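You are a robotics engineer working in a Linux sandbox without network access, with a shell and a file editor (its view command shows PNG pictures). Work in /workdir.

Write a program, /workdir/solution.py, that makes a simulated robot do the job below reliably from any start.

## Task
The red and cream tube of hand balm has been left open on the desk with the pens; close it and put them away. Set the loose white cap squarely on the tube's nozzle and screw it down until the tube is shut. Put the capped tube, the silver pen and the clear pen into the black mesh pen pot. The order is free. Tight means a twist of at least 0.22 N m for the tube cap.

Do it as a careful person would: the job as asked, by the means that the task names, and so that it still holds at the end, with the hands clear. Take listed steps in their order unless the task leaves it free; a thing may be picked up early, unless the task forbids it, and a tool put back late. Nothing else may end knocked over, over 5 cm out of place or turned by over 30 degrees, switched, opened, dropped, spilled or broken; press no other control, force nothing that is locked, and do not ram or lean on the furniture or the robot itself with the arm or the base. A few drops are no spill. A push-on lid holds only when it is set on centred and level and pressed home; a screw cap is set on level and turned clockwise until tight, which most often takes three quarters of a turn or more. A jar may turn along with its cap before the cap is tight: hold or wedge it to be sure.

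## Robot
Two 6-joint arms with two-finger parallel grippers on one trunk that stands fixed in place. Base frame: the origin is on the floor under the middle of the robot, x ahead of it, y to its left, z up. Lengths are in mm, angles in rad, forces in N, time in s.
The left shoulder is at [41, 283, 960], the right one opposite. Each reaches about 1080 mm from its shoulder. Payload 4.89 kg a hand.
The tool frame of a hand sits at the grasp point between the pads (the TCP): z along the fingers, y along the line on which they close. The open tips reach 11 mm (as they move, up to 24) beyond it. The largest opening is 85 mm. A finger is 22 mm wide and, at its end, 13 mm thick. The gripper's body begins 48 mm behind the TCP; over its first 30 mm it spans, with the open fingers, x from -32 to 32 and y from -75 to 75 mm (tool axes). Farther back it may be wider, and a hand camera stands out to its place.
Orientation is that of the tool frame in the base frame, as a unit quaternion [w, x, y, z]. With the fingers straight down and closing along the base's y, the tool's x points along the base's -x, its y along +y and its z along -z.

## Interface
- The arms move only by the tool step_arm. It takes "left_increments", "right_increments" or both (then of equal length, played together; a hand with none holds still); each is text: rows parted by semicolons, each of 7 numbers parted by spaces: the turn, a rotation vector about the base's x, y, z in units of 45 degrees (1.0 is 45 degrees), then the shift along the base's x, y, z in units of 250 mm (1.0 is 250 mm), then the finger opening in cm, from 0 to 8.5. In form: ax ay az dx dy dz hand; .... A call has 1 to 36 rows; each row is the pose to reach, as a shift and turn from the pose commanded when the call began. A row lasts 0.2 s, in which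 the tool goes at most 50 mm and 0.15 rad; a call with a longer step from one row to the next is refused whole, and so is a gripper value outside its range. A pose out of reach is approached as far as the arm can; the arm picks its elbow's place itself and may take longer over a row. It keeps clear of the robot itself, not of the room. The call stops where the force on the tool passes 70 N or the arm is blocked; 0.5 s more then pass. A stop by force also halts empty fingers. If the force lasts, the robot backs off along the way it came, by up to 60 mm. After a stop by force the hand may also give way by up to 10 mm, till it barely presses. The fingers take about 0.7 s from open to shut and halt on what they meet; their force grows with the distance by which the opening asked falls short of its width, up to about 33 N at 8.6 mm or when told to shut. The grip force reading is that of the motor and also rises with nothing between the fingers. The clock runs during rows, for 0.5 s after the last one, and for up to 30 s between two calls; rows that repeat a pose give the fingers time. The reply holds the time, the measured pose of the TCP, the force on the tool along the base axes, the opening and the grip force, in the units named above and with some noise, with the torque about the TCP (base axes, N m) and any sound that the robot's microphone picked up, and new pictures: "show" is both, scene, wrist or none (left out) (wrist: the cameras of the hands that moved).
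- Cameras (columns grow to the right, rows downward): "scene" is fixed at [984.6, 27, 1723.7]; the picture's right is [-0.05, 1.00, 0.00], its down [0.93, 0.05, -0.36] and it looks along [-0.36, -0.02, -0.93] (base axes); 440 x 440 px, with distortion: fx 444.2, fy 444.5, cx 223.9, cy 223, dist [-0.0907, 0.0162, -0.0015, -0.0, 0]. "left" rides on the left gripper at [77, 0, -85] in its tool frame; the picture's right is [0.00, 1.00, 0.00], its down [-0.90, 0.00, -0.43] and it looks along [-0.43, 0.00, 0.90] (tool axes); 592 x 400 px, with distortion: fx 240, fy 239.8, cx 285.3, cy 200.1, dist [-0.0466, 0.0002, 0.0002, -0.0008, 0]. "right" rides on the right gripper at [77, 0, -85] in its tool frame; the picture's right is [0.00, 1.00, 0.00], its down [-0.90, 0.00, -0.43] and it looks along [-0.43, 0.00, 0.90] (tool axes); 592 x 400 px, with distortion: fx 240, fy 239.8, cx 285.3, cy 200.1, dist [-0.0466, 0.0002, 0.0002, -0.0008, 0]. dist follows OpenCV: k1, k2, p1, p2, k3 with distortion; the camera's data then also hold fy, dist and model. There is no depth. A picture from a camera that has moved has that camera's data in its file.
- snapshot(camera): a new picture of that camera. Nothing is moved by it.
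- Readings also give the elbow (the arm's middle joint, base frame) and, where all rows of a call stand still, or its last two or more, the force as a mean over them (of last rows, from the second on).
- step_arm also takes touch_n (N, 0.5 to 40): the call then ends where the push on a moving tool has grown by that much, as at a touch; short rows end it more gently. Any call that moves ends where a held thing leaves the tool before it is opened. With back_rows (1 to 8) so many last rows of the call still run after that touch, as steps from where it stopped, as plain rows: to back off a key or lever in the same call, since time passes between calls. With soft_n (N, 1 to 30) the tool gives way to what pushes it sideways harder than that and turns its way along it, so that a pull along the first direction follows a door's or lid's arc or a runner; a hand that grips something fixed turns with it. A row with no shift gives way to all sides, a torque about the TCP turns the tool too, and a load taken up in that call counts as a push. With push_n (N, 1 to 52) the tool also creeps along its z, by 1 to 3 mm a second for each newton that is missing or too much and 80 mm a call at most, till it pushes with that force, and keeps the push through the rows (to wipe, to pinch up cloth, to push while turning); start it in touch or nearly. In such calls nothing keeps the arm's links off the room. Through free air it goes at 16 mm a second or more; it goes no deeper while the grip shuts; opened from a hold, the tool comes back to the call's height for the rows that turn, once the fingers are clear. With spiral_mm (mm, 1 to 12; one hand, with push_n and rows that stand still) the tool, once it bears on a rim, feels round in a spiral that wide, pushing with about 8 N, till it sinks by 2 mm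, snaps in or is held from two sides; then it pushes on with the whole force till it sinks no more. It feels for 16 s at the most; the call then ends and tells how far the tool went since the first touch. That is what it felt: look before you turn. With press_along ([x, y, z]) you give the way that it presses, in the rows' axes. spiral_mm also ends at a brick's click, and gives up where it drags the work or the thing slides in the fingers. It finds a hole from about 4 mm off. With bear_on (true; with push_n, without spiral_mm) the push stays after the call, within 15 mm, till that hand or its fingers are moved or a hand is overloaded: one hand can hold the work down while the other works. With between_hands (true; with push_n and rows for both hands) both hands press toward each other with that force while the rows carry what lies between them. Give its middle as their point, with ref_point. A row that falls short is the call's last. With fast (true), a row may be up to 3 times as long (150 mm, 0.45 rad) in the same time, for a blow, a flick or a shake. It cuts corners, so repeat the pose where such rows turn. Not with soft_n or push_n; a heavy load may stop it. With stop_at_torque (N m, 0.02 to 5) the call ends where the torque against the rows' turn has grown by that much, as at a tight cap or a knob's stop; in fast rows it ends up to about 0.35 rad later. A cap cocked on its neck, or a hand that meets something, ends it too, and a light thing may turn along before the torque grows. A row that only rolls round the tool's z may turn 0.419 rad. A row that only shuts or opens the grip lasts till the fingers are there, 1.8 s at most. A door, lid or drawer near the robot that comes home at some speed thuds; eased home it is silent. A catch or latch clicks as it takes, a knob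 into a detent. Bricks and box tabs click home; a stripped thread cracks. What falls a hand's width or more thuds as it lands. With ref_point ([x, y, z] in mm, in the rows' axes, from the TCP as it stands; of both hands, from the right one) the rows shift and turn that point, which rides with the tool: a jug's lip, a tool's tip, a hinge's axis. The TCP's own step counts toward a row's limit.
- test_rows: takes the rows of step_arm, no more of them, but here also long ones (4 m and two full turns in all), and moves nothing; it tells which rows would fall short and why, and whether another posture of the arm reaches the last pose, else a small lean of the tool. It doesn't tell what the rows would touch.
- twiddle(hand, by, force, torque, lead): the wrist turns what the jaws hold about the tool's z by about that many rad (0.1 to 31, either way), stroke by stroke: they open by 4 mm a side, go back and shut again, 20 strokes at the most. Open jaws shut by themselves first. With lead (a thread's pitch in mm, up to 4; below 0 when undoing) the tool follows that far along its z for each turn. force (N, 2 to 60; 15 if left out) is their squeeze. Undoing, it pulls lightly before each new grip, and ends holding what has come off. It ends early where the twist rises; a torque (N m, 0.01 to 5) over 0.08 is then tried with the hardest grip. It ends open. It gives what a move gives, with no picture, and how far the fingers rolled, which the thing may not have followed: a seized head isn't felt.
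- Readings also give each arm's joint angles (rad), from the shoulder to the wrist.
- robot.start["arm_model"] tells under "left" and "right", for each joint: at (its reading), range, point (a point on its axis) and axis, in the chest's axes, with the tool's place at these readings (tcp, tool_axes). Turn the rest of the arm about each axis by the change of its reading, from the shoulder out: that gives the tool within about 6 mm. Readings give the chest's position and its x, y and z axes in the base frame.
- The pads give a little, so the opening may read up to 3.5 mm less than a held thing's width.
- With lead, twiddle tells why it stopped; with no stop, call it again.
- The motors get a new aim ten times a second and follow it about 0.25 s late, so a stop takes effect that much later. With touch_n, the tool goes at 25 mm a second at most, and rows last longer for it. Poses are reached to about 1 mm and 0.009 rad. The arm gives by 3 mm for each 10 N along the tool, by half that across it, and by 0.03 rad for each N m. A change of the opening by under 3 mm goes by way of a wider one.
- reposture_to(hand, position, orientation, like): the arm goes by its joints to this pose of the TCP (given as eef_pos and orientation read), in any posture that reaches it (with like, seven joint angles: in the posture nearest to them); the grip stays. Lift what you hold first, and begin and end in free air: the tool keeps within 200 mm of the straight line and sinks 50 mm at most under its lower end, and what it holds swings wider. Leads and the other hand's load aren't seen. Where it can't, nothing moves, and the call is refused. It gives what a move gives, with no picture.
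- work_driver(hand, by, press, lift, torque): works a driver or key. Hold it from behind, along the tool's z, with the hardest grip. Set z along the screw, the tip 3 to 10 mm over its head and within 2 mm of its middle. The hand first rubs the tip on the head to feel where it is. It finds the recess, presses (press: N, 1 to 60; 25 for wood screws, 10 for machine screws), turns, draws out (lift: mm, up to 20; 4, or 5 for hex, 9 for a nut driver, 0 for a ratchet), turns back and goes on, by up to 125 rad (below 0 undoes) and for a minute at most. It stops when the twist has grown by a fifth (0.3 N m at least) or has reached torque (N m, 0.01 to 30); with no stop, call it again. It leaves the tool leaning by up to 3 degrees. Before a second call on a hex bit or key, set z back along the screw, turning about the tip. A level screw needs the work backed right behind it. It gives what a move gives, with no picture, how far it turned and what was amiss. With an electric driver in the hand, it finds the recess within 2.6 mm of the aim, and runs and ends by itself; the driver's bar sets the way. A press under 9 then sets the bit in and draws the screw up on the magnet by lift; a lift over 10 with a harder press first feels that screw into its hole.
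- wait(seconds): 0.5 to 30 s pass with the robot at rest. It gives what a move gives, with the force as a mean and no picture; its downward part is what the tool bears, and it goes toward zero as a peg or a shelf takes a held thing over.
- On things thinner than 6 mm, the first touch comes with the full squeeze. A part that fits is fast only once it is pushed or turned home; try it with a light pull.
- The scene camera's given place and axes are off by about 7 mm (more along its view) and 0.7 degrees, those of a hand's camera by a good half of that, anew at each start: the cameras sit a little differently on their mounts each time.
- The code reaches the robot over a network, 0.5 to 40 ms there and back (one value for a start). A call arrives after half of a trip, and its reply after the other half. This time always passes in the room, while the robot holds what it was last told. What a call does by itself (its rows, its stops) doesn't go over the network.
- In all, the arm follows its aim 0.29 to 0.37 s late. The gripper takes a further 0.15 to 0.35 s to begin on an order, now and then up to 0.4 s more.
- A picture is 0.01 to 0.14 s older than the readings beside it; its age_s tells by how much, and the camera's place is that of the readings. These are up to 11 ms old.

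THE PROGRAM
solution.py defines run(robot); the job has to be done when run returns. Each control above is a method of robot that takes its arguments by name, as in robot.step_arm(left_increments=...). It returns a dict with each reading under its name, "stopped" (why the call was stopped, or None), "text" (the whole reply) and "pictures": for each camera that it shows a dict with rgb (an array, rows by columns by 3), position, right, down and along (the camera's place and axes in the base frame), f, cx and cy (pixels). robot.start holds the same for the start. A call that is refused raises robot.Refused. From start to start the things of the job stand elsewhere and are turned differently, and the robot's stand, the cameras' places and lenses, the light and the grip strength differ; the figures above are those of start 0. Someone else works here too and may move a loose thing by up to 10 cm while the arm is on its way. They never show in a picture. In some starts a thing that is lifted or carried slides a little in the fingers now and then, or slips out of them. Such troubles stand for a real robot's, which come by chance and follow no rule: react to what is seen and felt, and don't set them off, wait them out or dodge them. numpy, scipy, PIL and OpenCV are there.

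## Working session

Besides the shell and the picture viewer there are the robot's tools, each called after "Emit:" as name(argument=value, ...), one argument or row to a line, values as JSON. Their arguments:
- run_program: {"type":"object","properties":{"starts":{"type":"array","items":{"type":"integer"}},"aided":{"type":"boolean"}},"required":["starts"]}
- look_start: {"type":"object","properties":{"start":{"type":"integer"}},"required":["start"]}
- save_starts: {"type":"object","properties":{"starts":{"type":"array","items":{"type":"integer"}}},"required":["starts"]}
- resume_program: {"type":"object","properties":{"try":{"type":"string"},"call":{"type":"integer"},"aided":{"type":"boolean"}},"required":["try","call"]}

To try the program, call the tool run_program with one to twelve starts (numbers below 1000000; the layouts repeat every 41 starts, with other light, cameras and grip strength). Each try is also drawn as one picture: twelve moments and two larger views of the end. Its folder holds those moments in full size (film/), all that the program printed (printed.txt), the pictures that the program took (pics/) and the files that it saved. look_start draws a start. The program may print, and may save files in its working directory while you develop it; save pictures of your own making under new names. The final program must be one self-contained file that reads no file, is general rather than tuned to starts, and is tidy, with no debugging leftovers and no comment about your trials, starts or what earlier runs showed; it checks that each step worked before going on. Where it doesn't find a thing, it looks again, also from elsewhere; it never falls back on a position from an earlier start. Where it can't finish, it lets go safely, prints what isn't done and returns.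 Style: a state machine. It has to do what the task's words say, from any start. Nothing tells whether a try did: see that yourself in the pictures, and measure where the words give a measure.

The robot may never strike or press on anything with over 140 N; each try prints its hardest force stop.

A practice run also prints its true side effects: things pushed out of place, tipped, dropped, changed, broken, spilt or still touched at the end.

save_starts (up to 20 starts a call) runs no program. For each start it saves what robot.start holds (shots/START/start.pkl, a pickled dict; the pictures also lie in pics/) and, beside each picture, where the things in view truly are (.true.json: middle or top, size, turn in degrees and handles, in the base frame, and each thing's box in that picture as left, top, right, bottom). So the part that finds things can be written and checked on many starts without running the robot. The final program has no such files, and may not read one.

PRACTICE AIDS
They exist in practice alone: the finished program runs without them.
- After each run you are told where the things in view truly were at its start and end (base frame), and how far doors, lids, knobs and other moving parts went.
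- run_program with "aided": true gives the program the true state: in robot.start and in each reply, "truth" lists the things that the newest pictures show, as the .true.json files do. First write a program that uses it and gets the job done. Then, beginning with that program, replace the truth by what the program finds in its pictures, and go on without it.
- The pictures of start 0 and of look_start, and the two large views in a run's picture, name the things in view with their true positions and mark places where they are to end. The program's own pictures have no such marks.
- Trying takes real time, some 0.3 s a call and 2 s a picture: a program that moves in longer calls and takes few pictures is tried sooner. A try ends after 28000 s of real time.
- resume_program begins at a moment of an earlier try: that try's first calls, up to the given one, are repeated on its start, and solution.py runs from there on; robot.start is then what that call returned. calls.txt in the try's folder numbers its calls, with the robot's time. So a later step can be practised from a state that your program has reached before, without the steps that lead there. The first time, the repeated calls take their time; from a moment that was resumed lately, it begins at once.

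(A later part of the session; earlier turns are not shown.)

```bash
cd /workdir; cat src/45_move.py src/60_plan.py
```

```text
class Arm(Kinematics):
    """One arm with its hand, what it holds, and its moves."""
    MARGIN = 15.0

    def __init__(self, body, name, side):
        super().__init__(side)
        self.body, self.name = body, name
        self.grip = 85.0            # the opening that is asked for
        self.load = None            # the held thing, in the tool's axes
        self.rest = None            # a pose of the hand in which that thing is on the desk
        self.home = Pose(np.array([480.0, 330.0 * side, 1080.0]), DOWN)

    @property
    def other(self):
        return self.body.right if self is self.body.left else self.body.left

    @property
    def pose(self):
        w, x, y, z = self.body.readings[self.name + "_orientation"]
        return Pose(np.array(self.body.readings[self.name + "_eef_pos"], float),
                    Rotation.from_quat([x, y, z, w]).as_matrix())

    @property
    def opening(self):
        return self.body.readings[self.name + "_gripper_width"]

    @property
    def held(self):
        """The held thing where it is now."""
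        return self.load.moved(self.pose @ self.load.pose)

    @property
    def holds(self):
        return self.load is not None and self.opening > 4

    def check_grip(self):
        if not self.holds:
            raise Setback(f"the {self.load.kind} has slipped out")

    def hold(self, thing):
        self.load = thing.moved(self.pose.inverse() @ thing.pose)

    # ------------------------------------------------------------------------------------------ planning

    def stance(self, pose=None, opening=None, load=None):
        """The arm at a pose, by default as it is now."""
        if pose is None:
            return Stance(self, self.pose, self.opening, self.load)
        return Stance(self, pose, self.opening if opening is None else opening, load)

    def route(self, start, goal, but=(), beside=None):
        """The rows of a short way from one stance to a pose that keeps clear of everything, or None."""
        beside = (beside or self.other.stance()).balls()

        def gap(pose):
            return replace(start, pose=pose).gap(but, beside)

        ends = [(start.pose.p, gap(start.pose)), (goal.p, gap(goal))]

        def clear(pose):
            return gap(pose) >= min(self.MARGIN, *(g - 1.5 + 0.15 * np.linalg.norm(pose.p - p) for p, g in ends))

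        def ways_out(pose):
            inward = unit((self.shoulder - pose.p) * [1, 1, 0])
            up, back, off = map(pose.shifted, (45 * Z, -70 * pose.z, 200 * Z + 130 * inward))
            further = map(pose.shifted, (110 * Z, -150 * pose.z, 110 * Z + 70 * inward))
            ways = [[up], [back], [off], [up, off], *([p] for p in further)]
            return [[]] + [way for way in ways if min(map(gap, way)) > self.MARGIN / 2]

        @functools.lru_cache(None)
        def leg(a, b):
            poses = self.line(a, b)
            return poses if all(map(clear, poses[len(poses) // 2:] + poses[:len(poses) // 2])) else None

        if ends[1][1] < 0:
            return None
        if leg(start.pose, goal):
            return leg(start.pose, goal)
        middles = [[]] if start.load else [[], [self.home]]
        ways = [[start.pose, *a, *m, *b[::-1], goal]
                for a, m, b in itertools.product(ways_out(start.pose), middles, ways_out(goal))]
        for way in sorted(ways, key=lambda way: sum(np.linalg.norm(b.p - a.p) for a, b in zip(way, way[1:]))):
            if all(leg(a, b) for a, b in zip(way, way[1:])):
                return [pose for a, b in zip(way, way[1:]) for pose in leg(a, b) + [b]]
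        return None

    # ------------------------------------------------------------------------------------------ moving

    def play(self, poses, **options):
        """Run these poses as rows. Returns why they were stopped, or None."""
        base = self.pose
        for first in range(0, len(poses), 22):
            part = poses[first:first + 22]
            rows = [(*rotvec(p.R @ base.R.T) / (np.pi / 4), *(p.p - base.p) / 250, self.grip / 10) for p in part]
            text = "; ".join(" ".join(f"{value:.5f}" for value in row) for row in rows)
            stopped = self.body.call("step_arm", **{self.name + "_increments": text}, **options)["stopped"]
            if stopped:
                return stopped
            base = part[-1]
        return None

    def follow(self, poses):
        stopped = self.play(poses + poses[-1:] * 2)
        if stopped:
            raise Setback(f"the {self.name} hand was stopped: {stopped}")
        if np.linalg.norm(self.pose.p - poses[-1].p) > 12:
            raise Setback(f"the {self.name} hand fell short of its aim")

    def go(self, goal, but=()):
        """Travel to a pose by a way that is clear."""
        if np.linalg.norm(self.pose.p - goal.p) > 2 or turned(self.pose.R, goal.R) > 0.01:
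            poses = self.route(self.stance(), goal, but)
            if poses is None:
                raise Setback(f"the {self.name} hand has no clear way")
            self.follow(poses)

    def slide(self, goal, step=20.0):
        """A short straight move that its planner has checked."""
        self.follow(self.line(self.pose, goal, step))

    def settle(self, goal, tolerance=0.5):
        """A short straight move, repeated until the reading agrees."""
        for _ in range(3):
            if np.linalg.norm(self.pose.p - goal.p) < tolerance and turned(self.pose.R, goal.R) < 0.006:
                return
            self.slide(goal)

    def feel(self, shift, force, step=2.0):
        """Creep by this shift. Returns whether the hand touched something on the way."""
        stopped = self.play(self.line(self.pose, self.pose.shifted(shift), step), touch_n=force)
        if stopped and "force on the tool" not in stopped:
            raise Setback(f"the {self.name} hand was stopped: {stopped}")
        return bool(stopped)

    def fingers(self, opening):
        self.grip = opening
        self.play([self.pose] * 3)

    def clasp(self, thing, widths):
        """Shut the fingers on a thing, and check that they feel its width."""
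        self.fingers(0.0)
        log("grip", self.opening)  #DEV
        if not widths[0] < self.opening < widths[1]:
            raise Setback(f"the {self.name} fingers missed the {thing.kind}")
        self.hold(thing)

    def release(self, opening):
        self.load = None
        self.fingers(opening)


@dataclass
class Stance:
    """An arm as it stands, or might stand."""
    arm: Arm
    pose: Pose
    opening: float
    load: Thing = None

    @property
    def held(self):
        return self.load.moved(self.pose @ self.load.pose)

    def shifted(self, by):
        return replace(self, pose=self.pose.shifted(by))

    def balls(self):
        parts = [self.arm.link_balls(self.arm.joints(self.pose, limits=False)),
                 carried(self.pose, hand_balls(round(min(self.opening, 85))))]
        return np.vstack(parts + ([carried(self.pose, self.load.balls())] if self.load else []))

    def gap(self, but=(), beside=np.zeros((0, 4))):
        """The least gap to the room (except the things in `but`) and to the spheres beside; -inf if out of reach.

        A load also has to stay inside the desk's edge, and the cap or the open tube off the pot, lest it slip.
        """
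        if self.arm.joints(self.pose) is None:
            return -np.inf
        room = self.arm.body.room
        gap = room.clearance(self.balls(), but, beside)
        if self.load:
            place = self.pose.apply(self.load.p)
            gap = min(gap, room.from_edge(place) - 15)
            if self.load.kind in ("cap", "tube") and not self.load.capped:
                gap = min(gap, flat_distance(place, room.pot.p) - POT_RADIUS - 15)
        return gap


class Body:
    """The robot's controls, its newest readings and its cameras."""

    def __init__(self, robot):
        self.robot = robot
        self.readings = dict(robot.start)
        self.left, self.right = Arm(self, "left", 1), Arm(self, "right", -1)
        self.mounts = {camera: np.zeros(6) for camera in ("scene", "left", "right")}
        self.room = None

    def call(self, control, **arguments):
        try:
            reply = getattr(self.robot, control)(**arguments)
        except self.robot.Refused as refusal:
            raise Setback(f"{control} was refused: {refusal}") from refusal
        self.readings.update(reply)
        return reply

    def view(self, camera):
        """A new picture, with the parts of it marked that the arms cover."""
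        view = View(self.call("snapshot", camera=camera)["pictures"][camera], self.mounts[camera])
        for arm in (self.left, self.right):
            solids = [arm.pose.apply(list(itertools.product(*zip(*box)))) for box in hand_boxes(arm.opening)]
            view.hide(solids, arm.link_balls(arm.joints(arm.pose, limits=False)))
        return view


# ---------------------------------------------------------------------------------------------------- planning

HOVER = 45.0                # the hand stops this far over a grasp and looks once more
TUBE_PITCH = 6.0            # the held tube leans away from the palm, which keeps the hand's camera off the cap
TUBE_GRIP = 16.0            # where the tube is gripped, along its axis
FLAT_GRIP = (0.0, 0.0, 8.0)     # the tube's middle in the left hand's axes, when it is held by its flat sides
SIDE_LOOK = 95.0            # where on that axis the right fingertips are while their camera looks at the tube
POT_PLAY = 38.0             # the pot is never moved farther than this from where it stood
OPENING = {"pen": 26.0, "cap": 44.0, "tube": 50.0, "pot": 24.0}
WIDTH = {"pen": (5.0, 14.0), "cap": (12.0, 28.0), "tube": (24.0, 35.0), "flat": (8.0, 22.0)}


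def both_ways(*values):
    return [sign * value for value in values for sign in (1, -1) if value or sign > 0]


def tilted(yaw, degrees):
    """Straight down, swung by this angle toward a bearing."""
    return heading(yaw) * np.sin(np.radians(degrees)) - Z * np.cos(np.radians(degrees))


def grasp(arm, thing, point, yaw, tilt, side=1, opening=None):
    """The stance whose fingertips rest on the desk beside a point, pointing toward a bearing by the tilt.

    With side 1 the camera is ahead of the fingers, with -1 behind. Its load is the thing as it will be held.
    """
    opening = opening or OPENING[thing.kind]
    axes = frame(tilted(yaw, tilt), side * heading(yaw))
    tips = np.r_[point[:2], point[2] + 11 * abs(np.sin(np.radians(tilt)))]
    pose = Pose(tips - tip_reach(opening) * axes[:, 2], axes)
    return Stance(arm, pose, opening, thing.moved(pose.inverse() @ thing.pose))


class Planner:
    """Finds grasps and places that the arms can reach without touching anything else."""

    def __init__(self, body):
        self.body, self.room, self.left, self.right = body, body.room, body.left, body.right

    def on_desk(self, point):
        return np.r_[point[:2], self.room.desk]

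    def free_arms(self):
        return [arm for arm in (self.left, self.right) if not arm.load]

    def beside(self, arm):
        """Where the other arm will be: at home, unless it holds something."""
        return arm.other.stance() if arm.other.load else arm.other.stance(arm.other.home)

    def approachable(self, stance, thing, beside=None):
        """Whether the empty hand can come down to this stance from above."""
        if any(stance.arm.joints(stance.pose.shifted(up * Z)) is None for up in (0, HOVER)):
            return False
        empty, beside = replace(stance, load=None), (beside or self.beside(stance.arm)).balls()
        return all(empty.shifted(up * Z).gap([thing], beside) > need for up, need in ((6, 4.5), (22, 6), (HOVER, 8)))

    def has_way(self, stance):
        """Whether the empty hand can travel from home to the place over this stance."""
        arm = stance.arm
        return arm.route(arm.stance(arm.home, stance.opening), stance.pose.shifted(HOVER * Z), beside=self.beside(arm))

    def lookouts(self, point, distance, targets=(), way=-Z):
        """Stances from which a free hand's camera looks at a point, about this way, and sees the targets."""
        options, tilts = [], (0, 15, 30, 42)
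        for arm, tilt, swing, roll in itertools.product(self.free_arms(), tilts, both_ways(0, 25), both_ways(0, 70, 150)):
            yaw = bearing(point - arm.shoulder) + swing
            axes = frame(tilted(yaw, tilt), -heading(yaw)) @ turn(Z, roll)
            sight = axes @ unit([-0.17, 0, 1])
            eye = point - distance * sight
            cost = angle_between(sight, way) + 0.05 * abs(roll) + 0.03 * np.linalg.norm(eye - arm.pose.p)
            options.append((cost, arm.stance(Pose(eye - axes @ CAMERA, axes)), eye))
        for _, stance, eye in sorted(options, key=lambda option: option[0]):
            if all(self.room.pot_distance(np.linspace(eye, target, 30)).min() > 5 for target in targets) \
                    and stance.gap(beside=self.beside(stance.arm).balls()) > 20:
                yield stance

    # ------------------------------------------------------------------------------------------ capping

    def tube_grasp(self, tube):
        return grasp(self.left, tube, self.on_desk(tube.at(TUBE_GRIP)), bearing(tube.axis), TUBE_SLOPE + TUBE_PITCH)

    def tube_in_reach(self, tube):
        stance = self.tube_grasp(tube)
        return self.approachable(stance, tube) and self.has_way(stance)

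    @staticmethod
    def over_nozzle(tube, palm, height, sideways=False):
        """The right hand on the tube's axis, with its fingertips at this place on it.

        Its camera is opposite the left palm, or else looks at the tube from the robot's side.
        """
        axes = frame(-tube.axis, cross(palm.z, Z) if sideways else palm.z)
        return Pose(tube.at(height + tip_reach(2 * CAP_RADIUS)), axes)

    def stations(self, load):
        """Stances of the left hand that hold the tube up for the right one, the lowest and most upright first."""
        room, options = self.room, []
        for inside, y, z, yaw, pitch in itertools.product(range(60, 230, 40), range(-150, 251, 50), (85, 105, 135),
                                                          range(-125, -69, 9), (0, 5, 10, 15)):
            place = np.array([room.origin[0] + inside, y, room.desk + z])
            cost = pitch + 0.2 * z + 0.25 * abs(inside - 140) + 0.15 * max(0, 190 - flat_distance(place, room.pot.p))
            options.append((cost + 0.02 * abs(y - 80), place, yaw, pitch))
        used = set()
        for _, place, yaw, pitch in sorted(options, key=lambda option: option[0]):
            stance = self.left.stance(Pose(place, frame(tilted(yaw, 90 - pitch), Z)), 30.0, load)
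            if tuple(place[:2]) in used or self.left.joints(stance.pose) is None:
                continue
            tube = load.moved(stance.pose @ load.pose)
            over = [self.right.stance(self.over_nozzle(tube, stance.pose, *where), 36.0)
                    for where in ((CAP_SHUT, False), (CAP_SHUT, True), (SIDE_LOOK + 15, True))]
            q = self.left.joints(stance.pose)
            if q[2] > 0.35 and q[4] > 0.25 and all(s.gap() > 15 for s in over + [stance]):
                used.add(tuple(place[:2]))
                yield stance, over[-1].pose

    def cap_grasps(self, cap):
        """The right hand's grasps of the standing cap from straight above."""
        grasps = [grasp(self.right, cap, self.on_desk(cap.p), yaw, 0) for yaw in (-120, -150, -90, 180, -60, 150, -30)]
        return [g for g in grasps if self.approachable(g, cap, self.left.stance(self.left.home))]

    def waits(self, load):
        """Stances in which the left hand can wait with the tube low over the desk."""
        for x, y, yaw in itertools.product(range(70, 320, 40), range(100, 420, 50), (-90, -50)):
            tube = lying("tube", self.room.origin + [x, y, 0], yaw, self.room.desk + HOVER)
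            stance = self.left.stance(tube.pose @ load.pose.inverse(), 30.0, load)
            if self.room.from_clutter(tube.p) > 40 and stance.gap() > 15:
                yield stance

    def capping(self, cap, load):
        """Where the left hand waits with the tube, how the right one takes the cap, and where they meet; or None."""
        grasps = self.cap_grasps(cap)
        waits = [w for w in self.waits(load) if flat_distance(w.pose.p, cap.p) > 150] if grasps else []
        for station, over in itertools.islice(self.stations(load), 8) if grasps else ():
            nearest = sorted(waits, key=lambda wait: flat_distance(wait.pose.p, station.pose.p + 170 * Y))
            for wait, g in itertools.product([station] + nearest[:12], grasps):
                lifted = replace(g.shifted(HOVER * Z), opening=2 * CAP_RADIUS)
                if self.approachable(g, cap, wait) and self.right.route(lifted, over, [cap], wait) \
                        and self.left.route(wait, station.pose, [cap], replace(lifted, pose=over)):
                    return wait, g, station, over
        return None

    # ------------------------------------------------------------------------------------------ stowing

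    def in_pot(self, thing, azimuth, lean, roll):
        """The thing standing in the pot and leaning on its rim toward this bearing."""
        axis = -tilted(azimuth + 180, lean)
        foot, at_rim = (TUBE_TAIL, 20.0) if thing.kind == "tube" else (-thing.length / 2, 28.0)
        offset = at_rim - (POT_HEIGHT - POT_FLOOR) * np.tan(np.radians(lean))
        place = self.room.pot.p + offset * heading(azimuth) + POT_FLOOR * Z - foot * axis
        return thing.moved(Pose(place, frame(axis, heading(azimuth + 90)) @ turn(Z, roll)))

    def stowing(self, arm, load, avoid=()):
        """The stance in which to let the load go in the pot, and the height above it from which to lower it."""
        room, beside, options = self.room, self.beside(arm).balls(), []
        taken = np.vstack([thing.balls() for thing in room.stowed] + [np.array([[0, 0, 0, 0]])])
        leans, rolls = ((12, 18, 24), (0, 180, 30, 150, -30, -150)) if load.kind == "tube" else ((11,), range(0, 360, 20))
        for azimuth, lean in itertools.product(range(-180, 180, 20), leans):
            balls = self.in_pot(load, azimuth, lean, 0).balls()
            space = min((cdist(balls[:, :3], taken[:, :3]) - balls[:, 3:] - taken[:, 3]).min(), 14)
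            cost = lean - 3 * space + sum(30 * (angle_between(heading(azimuth), way) < 45) for way in avoid)
            if load.kind == "tube":
                cost += 0.1 * angle_between(heading(azimuth), (arm.shoulder - room.pot.p) * [1, 1, 0])
            for roll in rolls:
                pose = self.in_pot(load, azimuth, lean, roll).pose @ load.pose.inverse()
                q = arm.joints(pose)
                if q is not None and q[4] > 0.4:
                    strain = 0.2 * abs(np.sin(np.radians(roll))) * 90 * (load.kind == "tube")
                    options.append((cost + strain + 0.15 * angle_between(pose.z, -Z) + 4 * max(0, 0.8 - q[2]), pose))
        for _, pose in sorted(options, key=lambda option: option[0])[:150]:
            entry = POT_HEIGHT + 14
            if arm.stance(pose.shifted(entry * Z), 24.0, load).gap(room.stowed, beside) < 6:
                continue
            for up in (2, 5, 9, 13):
                stance = arm.stance(pose.shifted(up * Z), WIDTH[load.kind][1] + 8)
                if stance.gap(beside=beside) > 3:
                    if all(stance.shifted(h * Z).gap(beside=beside) > 10 for h in (12, 35, 70)):
                        return stance, entry - up
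                    break
        return None

    def pen_grasp(self, pen):
        """A grasp near the button, tilted toward the tip, from which the pen can go into the pot tip first."""
        arms = sorted((self.left, self.right), key=lambda arm: flat_distance(arm.shoulder, pen.p))
        for tilt, arm, side in itertools.product((26, 34, 18, 42), arms, (1, -1)):
            stance = grasp(arm, pen, self.on_desk(pen.at(pen.length / 2 - 34)), bearing(-pen.axis), tilt, side)
            if self.approachable(stance, pen) and self.stowing(arm, stance.load) and self.has_way(stance):
                return stance
        return None

    # ------------------------------------------------------------------------------------------ moving things

    def loose_grasps(self, thing):
        """Any grasps that serve to shift a thing on the desk, the plainest first."""
        tilts, options = (0, 12, -12, 22, -22, 31, -31, 40, -40, 48, -48), []
        if thing.kind == "pen":
            ways = itertools.product(both_ways(0, 12, 25, 38, 50, 60), both_ways(0, 20, 38, 55), tilts)
        elif thing.kind == "tube":
            ways = itertools.product((0,), (TUBE_GRIP,), tilts[:7])
        else:
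            ways = itertools.product((0, 90, *both_ways(22, 68)) if thing.lies else range(-90, 90, 30), (0,), tilts[:9])
        for (skew, along, tilt), arm, side in itertools.product(ways, self.free_arms(), (1, -1)):
            swing = thing.lies * (skew - 90 * round(skew / 90) * (thing.kind == "cap"))
            cost = abs(tilt) + 0.5 * abs(along) + 2.5 * abs(swing) + 0.02 * flat_distance(arm.shoulder, thing.p)
            options.append((cost + 2 * side, arm, skew, swing, along, tilt, side))
        for _, arm, skew, swing, along, tilt, side in sorted(options, key=lambda option: option[0]):
            point, opening = self.on_desk(thing.at(along)), OPENING[thing.kind]
            held = thing.moved(Pose(point, turn(Z, swing)) @ thing.pose.shifted(-point))    # the fingers line it up
            if thing.kind == "pen":
                opening += 22 * abs(np.tan(np.radians(skew))) + 2 * PEN_RADIUS * (1 / np.cos(np.radians(skew)) - 1)
            stance = grasp(arm, held, point, bearing(thing.axis) + skew, tilt, side, opening)
            if self.approachable(stance, thing) and (not swing or self.lies_free(held, thing, 0)):
                yield stance

    def righting_grasps(self, cap):
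        """Slanted grasps of a tumbled cap. Put down with the opposite slant, it is a quarter turn nearer upright."""
        yaws = [bearing(-cap.axis)] if cap.lies else range(-180, 180, 30)
        for (tilt, side), arm, yaw in itertools.product(((35, -1), (55, 1), (28, -1), (62, 1)), self.free_arms(), yaws):
            beyond = (CAP_HEIGHT / 2 if cap.lies else CAP_RADIUS) - 0.5 - 11 * np.cos(np.radians(tilt))
            held = cap.moved(Pose(cap.p, frame(cap.axis, heading(yaw - 90))))
            stance = grasp(arm, held, self.on_desk(cap.p + beyond * heading(yaw)), yaw, tilt, side)
            if self.approachable(stance, cap):
                yield stance

    def righted(self, cap):
        """The cap as it rests after a quarter turn about its x axis."""
        height = self.room.desk + (CAP_HEIGHT / 2 if cap.lies else CAP_RADIUS)
        return cap.moved(Pose(np.r_[cap.p[:2], height], cap.pose.R @ turn(X, -90)))

    def cap_in_reach(self, cap):
        return any(self.cap_grasps(cap) if cap.upright else self.righting_grasps(cap))

    def lies_free(self, moved, thing, gap):
        balls = moved.balls()
        others = np.vstack([t.balls() for t in self.room.things if t is not thing] + [np.zeros((1, 4))])
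        return min((self.room.from_clutter(balls[:, :3]) - balls[:, 3]).min(),
                   (self.room.from_edge(balls) - 25).min(), (self.room.pot_distance(balls[:, :3]) - balls[:, 3]).min(),
                   (cdist(balls[:, :2], others[:, :2]) - balls[:, 3:] - others[:, 3]).min()) > gap

    def shifting(self, thing, wanted, attempt=0, righting=False):
        """A grasp of the thing, and a stance in which to set it down so that wanted(thing) holds; or None.

        Later attempts begin with other grasps.
        """
        room, verdicts = self.room, {}
        places = [room.origin + [x, y, 0] for x in range(50, 300, 25) for y in range(-200, 330, 25)]
        spins = range(-165, 181, 15) if thing.lies or righting else range(-90, 91, 45)
        grasps = list(itertools.islice(self.righting_grasps(thing) if righting else self.loose_grasps(thing), 16))
        first = 3 * max(attempt - 1, 0) % max(len(grasps), 1)
        for stance in filter(self.has_way, grasps[first:] + grasps[:first]):
            arm, held = stance.arm, self.righted(stance.held) if righting else stance.held
            facing = 15 * round(bearing(held.pose.R[:, 0]) / 15)
            options = [(flat_distance(place, held.p) + 0.8 * abs(spin) + 0.8 * max(0, 110 - room.from_edge(place)),
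                        index, (facing + spin) % 360) for index, place in enumerate(places) for spin in spins]
            for _, index, yaw in sorted(options):
                laid, key = self.relaid(held, places[index], yaw), (index, yaw * held.lies)
                down = replace(stance, pose=laid.pose @ stance.load.pose.inverse())
                q = arm.joints(down.pose)
                if q is None or q[2] < 0.4 or not verdicts.get(key, True) or not self.approachable(down, thing):
                    continue
                verdicts[key] = verdicts.get(key) or self.suits(laid, thing, wanted)
                start = replace(stance.shifted(HOVER * Z), opening=WIDTH[thing.kind][1])
                if verdicts[key] and arm.route(start, down.pose.shifted(HOVER * Z), [thing], self.beside(arm)):
                    return stance, down
        return None

    def blockers(self, thing):
        """The things without which this one could be grasped, each with a test of whether it is out of the way."""
        for other in [other for other in self.room.things if other is not thing]:
            if cdist(other.balls()[:, :2], thing.balls()[:, :2]).min() < 70:
                with self.room.supposing(other, None):
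                    stance = next(self.loose_grasps(thing), None)
                if stance:
                    yield other, lambda _, stance=stance: self.approachable(stance, thing)

    def nudging(self, thing, origin):
        """A pinch of the pot's rim, and a shift of the pot that frees the thing and stays near origin; or None."""
        room, pot = self.room, self.room.pot
        away = bearing(pot.p - thing.p)
        for swing in (0, 35, -35, 70, -70, 105, -105):
            offset = pot.p + POT_PLAY * heading(away + swing) - origin
            moved = standing("pot", origin + offset * min(1, POT_PLAY / np.linalg.norm(offset)), room.desk)
            shift = moved.p - pot.p
            with room.supposing(pot, moved):
                if min(room.from_clutter(moved.p), room.from_edge(moved.p)) < POT_RADIUS + 8 \
                        or any(room.pot_distance(other.balls()[:, :3]).min() < 15 for other in room.things) \
                        or not any(self.loose_grasps(thing)):
                    continue
            for tilt, side, arm, yaw in itertools.product((0, 15, 30), (1, -1), (self.left, self.right), range(0, 360, 20)):
                for rim in (heading(yaw + 90), heading(yaw - 90)):
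                    stance = grasp(arm, pot, pot.at(POT_HEIGHT - 22) + (POT_RADIUS - 1) * rim, yaw, tilt, side)
                    if self.approachable(stance, pot) and arm.stance(stance.pose.shifted(shift)).gap([pot, *room.stowed]) > 8:
                        return stance, shift
        return None

    def laying(self, arm):
        """A stance in which the hand can put its load down on a free part of the desk, or None."""
        room, held, resting = self.room, arm.held, arm.load.moved(arm.rest @ arm.load.pose)
        places = [room.origin + [x, y, 0] for x in range(70, 300, 30) for y in range(-200, 330, 30)]
        options = []
        for place, yaw in itertools.product(places, range(-180, 180, 30)):
            pose = self.relaid(resting, place, yaw).pose @ arm.load.pose.inverse()
            cost = flat_distance(place, held.p) + 40 * turned(pose.R, arm.pose.R) + 1.5 * max(0, 130 - room.from_edge(place))
            options.append((cost, place, yaw, pose))
        for _, place, yaw, pose in sorted(options, key=lambda option: option[0]):
            stance = arm.stance(pose, OPENING[held.kind], arm.load)
            if self.lies_free(self.relaid(resting, place, yaw), None, 30) \
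                    and self.approachable(stance, None, arm.other.stance()) \
                    and arm.route(arm.stance(), pose.shifted(HOVER * Z)):
                return stance
        return None

    @staticmethod
    def relaid(thing, place, yaw):
        """The thing at another place, turned about the vertical until its x axis has this bearing."""
        spin = turn(Z, yaw - bearing(thing.pose.R[:, 0]))
        return thing.moved(Pose(np.r_[place[:2], thing.p[2]], spin @ thing.pose.R))

    def suits(self, laid, thing, wanted):
        """Whether the thing, laid like this, would lie free and be as wanted, even if it came to rest a little off."""
        if not self.lies_free(laid, thing, 22):
            return False
        for x, y, spin in ((0, 0, 0), (5, 5, 4), (5, -5, -4), (-6, 0, 0)):
            moved = laid.moved(Pose(laid.p + [x, y, 0], turn(Z, spin) @ laid.pose.R))
            with self.room.supposing(thing, moved):
                if not wanted(moved):
                    return False
        return True
```

```bash
cd /workdir; cat src/70_job.py
```

```text
# ---------------------------------------------------------------------------------------------------- the job

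class Job:
    """The state machine. Each state is a method that does one step, checks it and returns the next state."""
    PATIENCE = 45               # so many setbacks are made good before the job is given up
    STUCK, HOPELESS = 3, 8      # after so much trouble at one place a thing is moved elsewhere, or left for later

    def __init__(self, robot):
        self.body = Body(robot)
        self.left, self.right = self.body.left, self.body.right
        self.room = self.planner = None
        self.surveyed = self.searched = False
        self.setbacks = self.searches = 0
        self.pot_place = None       # where the pot stood before the robot moved it
        self.target = None          # the thing that is being worked on, as it lay on the desk
        self.plan = None            # what one state has planned for the next
        self.troubles = []          # the targets of past setbacks and shifts

    def run(self):
        state = self.survey
        while state:
            log("STATE", state.__name__)  #DEV
            try:
                state = state()
            except Setback as setback:
                print(f"Setback: {setback}.")
                self.setbacks += 1
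                self.troubles += [self.target] if self.target else []
                self.target = None
                state = self.recover if self.setbacks <= self.PATIENCE else self.give_up

    def trouble_at(self, thing):
        return sum(past.kind == thing.kind and flat_distance(past.p, thing.p) < 25 for past in self.troubles)

    # ------------------------------------------------------------------------------------------ looking

    def survey(self):
        """Place the furniture, and calibrate all three cameras on the desk's grain."""
        body = self.body
        self.room = body.room = Room(find_desk([body.view("scene")], DESK_HEIGHT))
        self.planner = Planner(body)
        self.send_home()
        views, middle = [], self.room.origin * [1, 0, 1] + 150 * X
        for arm, side in ((self.left, 1), (self.right, -1)):
            for tilt, lean, roll, back in ((15, 0, 0, 0), (25, 0, 70, 0), (25, 0, -70, 0), (35, 20, 0, 0), (5, -10, 20, 110)):
                axes = turn(X, -lean * side) @ turn(Y, -tilt) @ DOWN @ turn(Z, roll * side)
                eye = middle + [-back, 60 * side, 0] - 320 * axes @ unit([-0.16, 0, 1])
                arm.go(Pose(eye - axes @ CAMERA, axes))
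                views.append(body.view(arm.name))
            arm.go(arm.home)
        body.mounts["left"], body.mounts["right"], height, misfit = calibrate(views, [0] * 5 + [1] * 5, middle, DESK_HEIGHT)
        if misfit > 0.6:
            raise Setback("the hand cameras don't agree on the desk")
        scene = body.view("scene")
        body.mounts["scene"] = align_scene(scene, views[::2], np.r_[middle[:2], height])
        self.room.origin = find_desk([scene] + views[::5], height)
        self.surveyed = True
        log("calibrated", body.mounts, self.room.origin, misfit)  #DEV
        return self.look

    def send_home(self):
        for arm in sorted((self.left, self.right), key=lambda arm: -arm.pose.p[2]):
            if not arm.load:
                arm.go(arm.home)

    def view_from(self, stance):
        self.clear_for(stance.arm)
        stance.arm.go(stance.pose)
        return self.body.view(stance.arm.name)

    def overviews(self):
        """Pictures of the desk, each with the square it covers: the scene camera's, then the hands' from all over."""
        room = self.room
        yield self.body.view("scene"), room.origin + [200, 80, 0], 460
        for x, y in ((120, -230), (290, -100), (120, 0), (290, 120), (120, 210), (170, 380)):
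            place = room.origin + [x, y, 0]
            for stance in itertools.islice(self.planner.lookouts(place, 340), 1):
                yield self.view_from(stance), place, 220

    def look(self, everywhere=False):
        """Find the pot and what is still on the desk."""
        room, pot = self.room, None
        self.send_home()
        self.target, room.things = None, []
        for view, centre, half in self.overviews():
            pot = pot or self.find_pot(view, centre, half)
            if pot:
                view.hide([room.pot_hull()])
                room.things += spot_things(view, room, centre, half)
                if not room.missing() and not everywhere:
                    break
        log("seen", room.pot, *room.things, room.missing())  #DEV
        if not pot:
            raise Setback("the pot is not to be seen")
        return self.choose

    def find_pot(self, view, centre, half):
        pot = spot_pot(view, self.room, centre, half, 2.5)
        if pot:
            self.room.update(self.room.pot, pot)
            if self.pot_place is None or flat_distance(pot.p, self.pot_place) > POT_PLAY + 8:
                self.pot_place = pot.p
        return pot

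    def search(self):
        """Go over the whole desk before the end. If something isn't done, give it a fresh start."""
        self.searches += 1
        if self.undone():
            self.troubles, self.room.phantoms = [], []
        state = self.look(everywhere=True)
        self.searched = True
        return state

    def choose(self):
        """Decide on the next step from what is on the desk: the tube, then the pens, but what gives trouble last."""
        room, steps = self.room, []
        for tube in room.find("tube"):
            if self.trouble_at(tube) < self.HOPELESS:
                steps += [(tube, self.reach_tube)] if tube.capped else [(c, self.inspect_cap) for c in room.find("cap")]
        pens = sorted(room.find("pen"), key=lambda pen: pen.p[0] - 400 * min(pen.score, 0.3))
        steps += [(pen, self.inspect_pen) for pen in pens]
        steps = [step for step in steps if self.trouble_at(step[0]) < self.HOPELESS]
        if steps:
            self.target, state = min(steps, key=lambda step: self.trouble_at(step[0]) // self.STUCK)
            self.searched = False
            return state
        return self.finish if self.searched and (self.searches > 2 or not self.undone()) else self.search

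    def not_there(self, rough):
        self.room.phantoms.append(rough)
        return Setback(f"a close look shows no {rough.kind} where one seemed to be")

    def inspect_cap(self):
        """Look at the cap from close by, and again from a side if need be, to learn which way up it is."""
        room, planner, rough = self.room, self.planner, self.target
        cap, way, views, sights = rough, -Z, [], []
        for _ in range(3):
            fresh = (stance for stance in planner.lookouts(cap.p, 170, [cap.p], way)
                     if all(angle_between(cap.p - stance.pose.apply(CAMERA), sight) > 25 for sight in sights))
            for stance in itertools.islice(fresh, 1):
                views.append(self.view_from(stance))
                sights.append(cap.p - views[-1].pose.p)
            cap = fit_cap(cap, views, room.desk) if views else cap
            faced = face_cap(cap, views)
            log("cap", cap, faced, face_cap.debug[-2:], truth(self.body))  #DEV
            if cap.score < 0.55:
                raise self.not_there(rough)
            if faced and (len(views) > 1 or angle_between(sights[0], -Z) < 20):
                break
            way = (np.copysign(1, cap.axis[0]) * cap.axis if cap.lies else X) - Z
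        self.target = cap = faced or cap
        room.update(rough, cap)
        if cap.upright and planner.cap_grasps(cap) and self.trouble_at(cap) < self.STUCK:
            return self.reach_tube
        self.plan = not cap.upright and planner.shifting(cap, planner.cap_in_reach, self.trouble_at(cap), righting=True)
        return self.shift if self.plan else self.prepare_shift(cap, planner.cap_in_reach)

    def reach_tube(self):
        self.target = tube = self.room.find("tube")[0]
        if self.planner.tube_in_reach(tube) and self.trouble_at(tube) < self.STUCK:
            return self.take_tube
        return self.prepare_shift(tube, self.planner.tube_in_reach)

    def inspect_pen(self):
        """Look at the pen from close by, to learn where its ends are and which of them is the tip."""
        room, planner, rough = self.room, self.planner, self.target
        for stance in itertools.islice(planner.lookouts(rough.p, 230, rough.at([-85, 0, 85])), 0, 9, 4):
            pen = measure_pen(rough, self.view_from(stance), room.desk)
            log("pen", pen, measure_pen.debug[1] if pen else None)  #DEV
            if pen:
                room.update(rough, pen)
                self.target, self.plan = pen, self.trouble_at(pen) < self.STUCK and planner.pen_grasp(pen)
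                return self.take_pen if self.plan else self.prepare_shift(pen, planner.pen_grasp)
        raise self.not_there(rough)

    def look_again(self, thing, arm):
        """The thing as the hand's camera shows it from over the grasp."""
        view = self.body.view(arm.name)
        seen = fit_pen_line(thing, view, self.room.desk, 5.0) if thing.kind == "pen" else fit_on_desk(thing, [view])
        log("again", thing, seen)  #DEV
        if seen.score < (0.4 if thing.kind == "cap" else 0.6):      # the hand's shadow can hide half of the cap
            raise Setback(f"the {thing.kind} is no longer where it was")
        self.room.update(thing, seen)
        return seen

    # ------------------------------------------------------------------------------------------ handling

    def clear_for(self, arm):
        if not arm.other.load:
            arm.other.go(arm.other.home)

    def pick(self, stance, thing):
        """Come down on a planned grasp, feel for the desk, grip, lift and check the grip."""
        arm, room = stance.arm, self.room
        self.clear_for(arm)
        arm.grip = stance.opening
        arm.go(stance.pose.shifted(HOVER * Z))
        seen = self.look_again(thing, arm)
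        if not thing.lies:
            pose = stance.pose.shifted(seen.p - thing.p)
        else:
            pose = seen.pose @ thing.pose.inverse() @ stance.pose
        arm.slide(pose.shifted(26 * Z))
        arm.settle(pose.shifted(26 * Z))
        if arm.feel(-20 * Z, 4.0, step=5.0):
            raise Setback(f"the fingers met something over the {thing.kind}")
        arm.feel(-11 * Z, 3.0, step=1.2)
        log("touch", arm.pose.p - pose.p)  #DEV
        if arm.pose.p[2] > pose.p[2] + 4.5:
            raise Setback(f"the fingers met something beside the {thing.kind}")
        low, high = WIDTH[thing.kind]
        growth = (tip_reach((low + high) / 2) - tip_reach(stance.opening)) * -pose.z[2]
        arm.settle(Pose(np.r_[pose.p[:2], arm.pose.p[2] + growth + 0.6], pose.R), 0.4)
        arm.clasp(stance.load.moved(pose @ stance.load.pose), (low, high))
        arm.rest = arm.pose
        room.take(seen)
        arm.slide(arm.pose.shifted(HOVER * Z), 10.0)
        arm.check_grip()

    def set_down(self, stance):
        """Lower the load onto the desk until it touches, let it go and lift the hand off."""
        arm = stance.arm
        arm.go(stance.pose.shifted(HOVER * Z))
        arm.check_grip()
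        arm.slide(stance.pose.shifted(14 * Z), 10.0)
        arm.feel(-20 * Z, 3.0, step=1.5)
        arm.slide(arm.pose.shifted(0.8 * Z))
        thing = arm.held
        arm.release(OPENING[thing.kind])
        arm.slide(arm.pose.shifted(HOVER * Z), 12.0)
        self.room.update(None, thing)

    def prepare_shift(self, thing, wanted):
        """Plan to move the thing until it is as wanted, or else to move what keeps the hands away from it."""
        def better(moved):
            return self.trouble_at(moved) < 2 and wanted(moved)

        for target, test in itertools.chain([(thing, better)], self.planner.blockers(thing)):
            self.plan = self.trouble_at(target) < self.HOPELESS and self.planner.shifting(target, test, self.trouble_at(target))
            if self.plan:
                self.target = target
                return self.shift
        self.plan = self.planner.nudging(thing, self.pot_place)
        if not self.plan:
            raise Setback(f"the {thing.kind} can't be reached")
        return self.nudge_pot

    def shift(self):
        """Move or turn a thing so that it can be taken in the way that its next step needs."""
        up, down = self.plan
        log("shift", up.arm.name, up.pose, down.pose)  #DEV
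        self.pick(up, self.target)
        self.set_down(down)
        self.troubles.append(self.target)
        return self.look

    def nudge_pot(self):
        """Pinch the pot's rim and move the pot a little, out of the way of a grasp."""
        stance, shift = self.plan
        arm = stance.arm
        log("nudge", arm.name, stance.pose, shift)  #DEV
        self.clear_for(arm)
        arm.grip = stance.opening
        arm.go(stance.pose.shifted(HOVER * Z))
        if self.pot_has_moved() or arm.feel(-HOVER * Z, 3.0, step=4.0):
            raise Setback("the fingers did not get over the pot's rim")
        arm.fingers(0.0)
        log("pinch", arm.opening)  #DEV
        arm.slide(arm.pose.shifted(3 * Z), 2.0)
        arm.slide(arm.pose.shifted(shift), 5.0)
        arm.feel(-4 * Z, 2.0, step=1.0)
        arm.fingers(stance.opening)
        arm.slide(arm.pose.shifted(HOVER * Z), 10.0)
        self.room.update(self.room.pot, self.room.pot.moved(self.room.pot.pose.shifted(shift)))
        self.troubles.append(self.target)
        return self.look

    # ------------------------------------------------------------------------------------------ the tube

    def take_tube(self):
        left = self.left
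        self.pick(self.planner.tube_grasp(self.target), self.target)
        if not left.load.capped:
            return self.take_cap
        self.plan = next(self.planner.stations(left.load), None)
        if not self.plan:
            raise Setback("there is no room to hold the tube up")
        left.go(self.plan[0].pose)
        return self.meet

    def take_cap(self):
        self.target = cap = self.room.find("cap")[0]
        plan = self.planner.capping(cap, self.left.load)
        if not plan:
            raise Setback("there is no room to bring the cap and the tube together")
        wait, stance, *self.plan = plan
        log("capping", wait.pose, stance.pose, self.plan[0].pose, self.plan[1])  #DEV
        self.left.go(wait.pose)
        self.pick(stance, cap)
        return self.meet

    def meet(self):
        """Hold the tube up under the right hand, and measure from two sides how it sits in the fingers."""
        left, right, (station, over) = self.left, self.right, self.plan
        right.go(over)
        left.go(station.pose)
        right.slide(self.planner.over_nozzle(left.held, left.pose, SIDE_LOOK, sideways=True))
        side = self.body.view("right")
        side.hide(balls=right.held.balls() if right.load else ())
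        self.measure_tube([self.body.view("left"), side])
        return self.set_cap if right.load else self.screw

    def measure_tube(self, views):
        self.left.check_grip()
        tube = fit_outline(self.left.held, views, self.left.pose.R, [5, 1, 4, 2, 6, 2], aloft=True)
        log("tube in hand", self.left.load, self.left.pose.inverse() @ tube.pose, tube.score)  #DEV
        if tube.score < 0.4:
            raise Setback("the tube doesn't sit right in the fingers")
        self.left.hold(tube)

    def cap_over_nozzle(self, height, aside=(0, 0)):
        """The right hand's pose that has the cap square on the tube's axis, with its rim at this place on it."""
        tube, cap = self.left.held, self.right.load
        level = self.planner.over_nozzle(tube, self.left.pose, height) @ cap.pose
        return Pose(tube.pose.apply([*aside, height + CAP_HEIGHT / 2]), frame(tube.axis, level.R[:, 0])) @ cap.pose.inverse()

    def set_cap(self):
        """Set the cap on the nozzle. It is on when it is felt to rest on the thread, below the nozzle's top."""
        left, right = self.left, self.right
        right.slide(self.cap_over_nozzle(NOZZLE_TOP + 25))
        right.slide(self.cap_over_nozzle(NOZZLE_TOP + 10), 8.0)
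        right.check_grip()
        cap = fit_outline(right.held, [self.body.view("left"), self.body.view("right")], right.pose.R,
                          [4, 0.1, 4, 0.3, 1, 0], aloft=True)
        log("cap in hand", right.load, right.pose.inverse() @ cap.pose, cap.score)  #DEV
        if cap.score < 0.3:
            raise Setback("the cap doesn't sit right in the fingers")
        right.hold(cap)
        for aside in ((0, 0), (0, 2.2), (0, -2.2), (2.2, 0), (-2.2, 0), (0, 4), (0, -4)):
            right.settle(self.cap_over_nozzle(NOZZLE_TOP + 3, aside))
            log("pre", rim_height(right.held, left.held), truth(self.body))  #DEV
            touched = right.feel(-10 * left.held.axis, 3.0, step=0.8)
            log("set", touched, rim_height(right.held, left.held), truth(self.body), self.body.readings["right_wrist_force"])  #DEV
            if touched and rim_height(right.held, left.held) < (NOZZLE_TOP + CAP_SET_ON) / 2 + 0.3:
                return self.screw
            right.slide(right.pose.shifted(9 * left.held.axis))
        raise Setback("the cap would not go onto the nozzle")

    def turn_cap(self, torque, enough):
        """Turn the cap clockwise, stroke by stroke, up to this torque or until the fingers slip. They end open."""
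        self.right.load, self.right.grip = None, 36.0
        for _ in range(3):
            stopped = self.body.call("twiddle", hand="right", by=7.0, force=15, torque=torque, lead=3.2)["stopped"] or ""
            log("twiddle", stopped, self.body.readings.get("fingers rolled"), self.body.readings.get("strokes"), self.left.opening, truth(self.body))  #DEV
            self.left.check_grip()
            slipped_at = re.search(r"about ([\d.]+) N m", stopped)
            if "torque asked" in stopped or slipped_at and float(slipped_at[1]) >= enough:
                return
        raise Setback("the cap did not get tight")

    def around_cap(self, height, sideways=False):
        """Bring the open right fingers down beside the cap, to this far over its rim."""
        self.right.settle(self.planner.over_nozzle(self.left.held, self.left.pose, CAP_SHUT + height, sideways))

    def screw(self):
        """Run the cap down the thread until it is snug, and see that it has gone all the way."""
        left, right = self.left, self.right
        if not right.load:
            right.fingers(40.0)
            self.around_cap(25)
            self.around_cap(3)
        self.body.view("left")  #DEV
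        left.load.capped = True
        self.turn_cap(SNUG, SNUG / 2)
        self.around_cap(8)
        views = [self.body.view("left"), self.body.view("right")]
        self.measure_tube(views)
        rim = measure_rim(left.held, views, aloft=True)
        if not rim:
            raise Setback("the cap is not on the tube")
        return self.regrip if rim < CAP_SHUT + 1.2 else self.unscrew

    def unscrew(self):
        """Take off a cap that has stuck half way, so that it can be set on anew."""
        left, right = self.left, self.right
        self.around_cap(5)
        self.body.call("twiddle", hand="right", by=-9.0, force=25, lead=-3.2)
        log("unscrew", self.body.reply["text"][:300], truth(self.body))  #DEV
        if right.opening < 2 * CAP_RADIUS + 3:
            right.grip, left.load.capped = 0.0, False
            right.hold(Thing("cap", Pose(right.pose.apply([0, 0, tip_reach(2 * CAP_RADIUS) - 5]), left.held.pose.R)))
            right.slide(right.pose.shifted(20 * left.held.axis), 5.0)
        raise Setback("the cap has stuck before the tube was shut")

    def take_over(self, sideways=False):
        """The right hand takes the tube by its cap, and the left one opens."""
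        left, right = self.left, self.right
        self.around_cap(5, sideways)
        right.clasp(left.held, WIDTH["cap"])
        right.rest = Pose(self.room.origin + 85 * Z, frame(tilted(0, 50), Z))
        left.release(OPENING["tube"])

    def regrip(self):
        """Give the tube a quarter turn in the left hand: held by its flat sides, it can't turn along with the cap."""
        left, right, tube = self.left, self.right, self.left.held
        self.take_over(sideways=True)
        flat = tube.moved(Pose(left.pose.apply(FLAT_GRIP), frame(tube.axis, left.pose.z)))
        right.settle(self.planner.over_nozzle(flat, left.pose, CAP_SHUT + 5))
        right.check_grip()
        left.clasp(right.held, WIDTH["flat"])
        return self.tighten

    def tighten(self):
        """Turn the cap tight, then pass the tube to the right hand."""
        left = self.left
        self.body.view("left")  #DEV
        self.turn_cap(TIGHT + 0.09, TIGHT + 0.02)
        self.take_over()
        left.slide(left.pose.shifted(-55 * left.pose.z))
        left.go(left.home)
        return self.stow

    # ------------------------------------------------------------------------------------------ the pot

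    def take_pen(self):
        log("take", self.plan.arm.name, self.plan.pose)  #DEV
        self.pick(self.plan, self.target)
        return self.stow

    def stow(self):
        """Lower what the hand holds into the pot and let it go there."""
        room, arm, blocked = self.room, self.left if self.left.load else self.right, []
        for _ in range(4):
            plan = self.planner.stowing(arm, arm.load, blocked)
            if not plan:
                raise Setback("the pot can't be reached")
            stance, entry = plan
            log("stow", arm.name, stance.pose, entry)  #DEV
            arm.go(stance.pose.shifted(entry * Z), room.stowed)
            arm.check_grip()
            if self.pot_has_moved():
                continue
            if not arm.feel(-(entry - 15) * Z, 3.0, step=5.0):
                arm.feel(-15 * Z, 3.0, step=1.5)
            log("lowered", arm.pose.p - stance.pose.p)  #DEV
            if arm.pose.p[2] < stance.pose.p[2] + 35:
                room.stowed.append(arm.held)
                arm.release(stance.opening)
                arm.slide(arm.pose.shifted(70 * Z), 12.0)
                return self.look
            blocked.append(arm.held.axis * [1, 1, 0])
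            arm.slide(stance.pose.shifted(entry * Z))
        raise Setback("something is in the way in the pot")

    def pot_has_moved(self):
        room, views = self.room, [self.body.view(camera) for camera in ("scene", "left", "right")]
        for view, arm in itertools.product(views, (self.left, self.right)):
            view.hide(balls=arm.held.balls() if arm.load else ())
        before, pot = room.pot, fit_on_desk(room.pot, views)
        log("pot", room.pot, pot, [round(fit_on_desk(room.pot, [v]).score, 2) for v in views])  #DEV
        if pot.score < 0.4 or flat_distance(pot.p, before.p) > 4:
            if not any(self.find_pot(view, before.p, 180) for view in views):
                raise Setback("the pot is no longer where it was")
        return flat_distance(room.pot.p, before.p) > 4

    # ------------------------------------------------------------------------------------------ the end

    def recover(self):
        if not self.surveyed:
            return self.survey
        self.empty_hands()
        return self.look

    def empty_hands(self):
        """Back the hands off, put down what they still hold, and send them home."""
        self.body.call("wait", seconds=1.0)
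        for arm in (self.right, self.left):
            if not arm.holds:
                if arm.load and self.room.catches(arm.held):
                    self.room.stowed.append(self.planner.in_pot(arm.load, bearing(arm.held.axis), 15, 0))
                arm.release(max(arm.grip, min(arm.opening + 14, 85), 24))
            self.back_off(arm)
        for last_resort, arm in itertools.product((False, True), (self.right, self.left)):
            stance = arm.load and self.planner.laying(arm)
            if stance:
                self.set_down(stance)
            elif arm.load and last_resort:
                arm.feel((self.room.desk - arm.pose.p[2]) * Z, 3.0, step=4.0)
                arm.release(OPENING[arm.load.kind])
                self.back_off(arm)
            if not arm.load and (last_resort or arm.route(arm.stance(), arm.home)):
                arm.go(arm.home)

    @staticmethod
    def back_off(arm):
        """Lift a hand off whatever it is at."""
        def gap(stance):
            return min(stance.gap(beside=arm.other.stance().balls()), arm.MARGIN)

        if gap(arm.stance()) < arm.MARGIN:
            best = max((arm.stance().shifted(way) for way in (HOVER * Z, 110 * Z, -HOVER * arm.pose.z)), key=gap)
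            arm.play(arm.line(arm.pose, best.pose, 10.0), touch_n=15)

    def undone(self):
        if not self.surveyed:
            return ["the desk could not be surveyed"]
        left_over = [f"a {thing.kind} is still on the desk" for thing in self.room.things]
        return left_over + [f"a {kind} was not found and is not known to be in the pot" for kind in self.room.missing()]

    def finish(self):
        self.send_home()
        for stance in itertools.islice(self.planner.lookouts(self.room.pot.p + 80 * Z, 220), 0, 1):  #DEV
            stance.arm.go(stance.pose); self.body.view(stance.arm.name); stance.arm.go(stance.arm.home)  #DEV
        self.report()

    def give_up(self):
        """Let go safely, as far as that can be done."""
        for _ in range(3 * self.surveyed):
            with contextlib.suppress(Setback):
                self.empty_hands()
        self.report()

    def report(self):
        undone = self.undone()
        print(f"Not done: {'; '.join(undone)}." if undone else "Done: the shut tube and both pens are in the pot.")


def run(robot):
    Job(robot).run()
```

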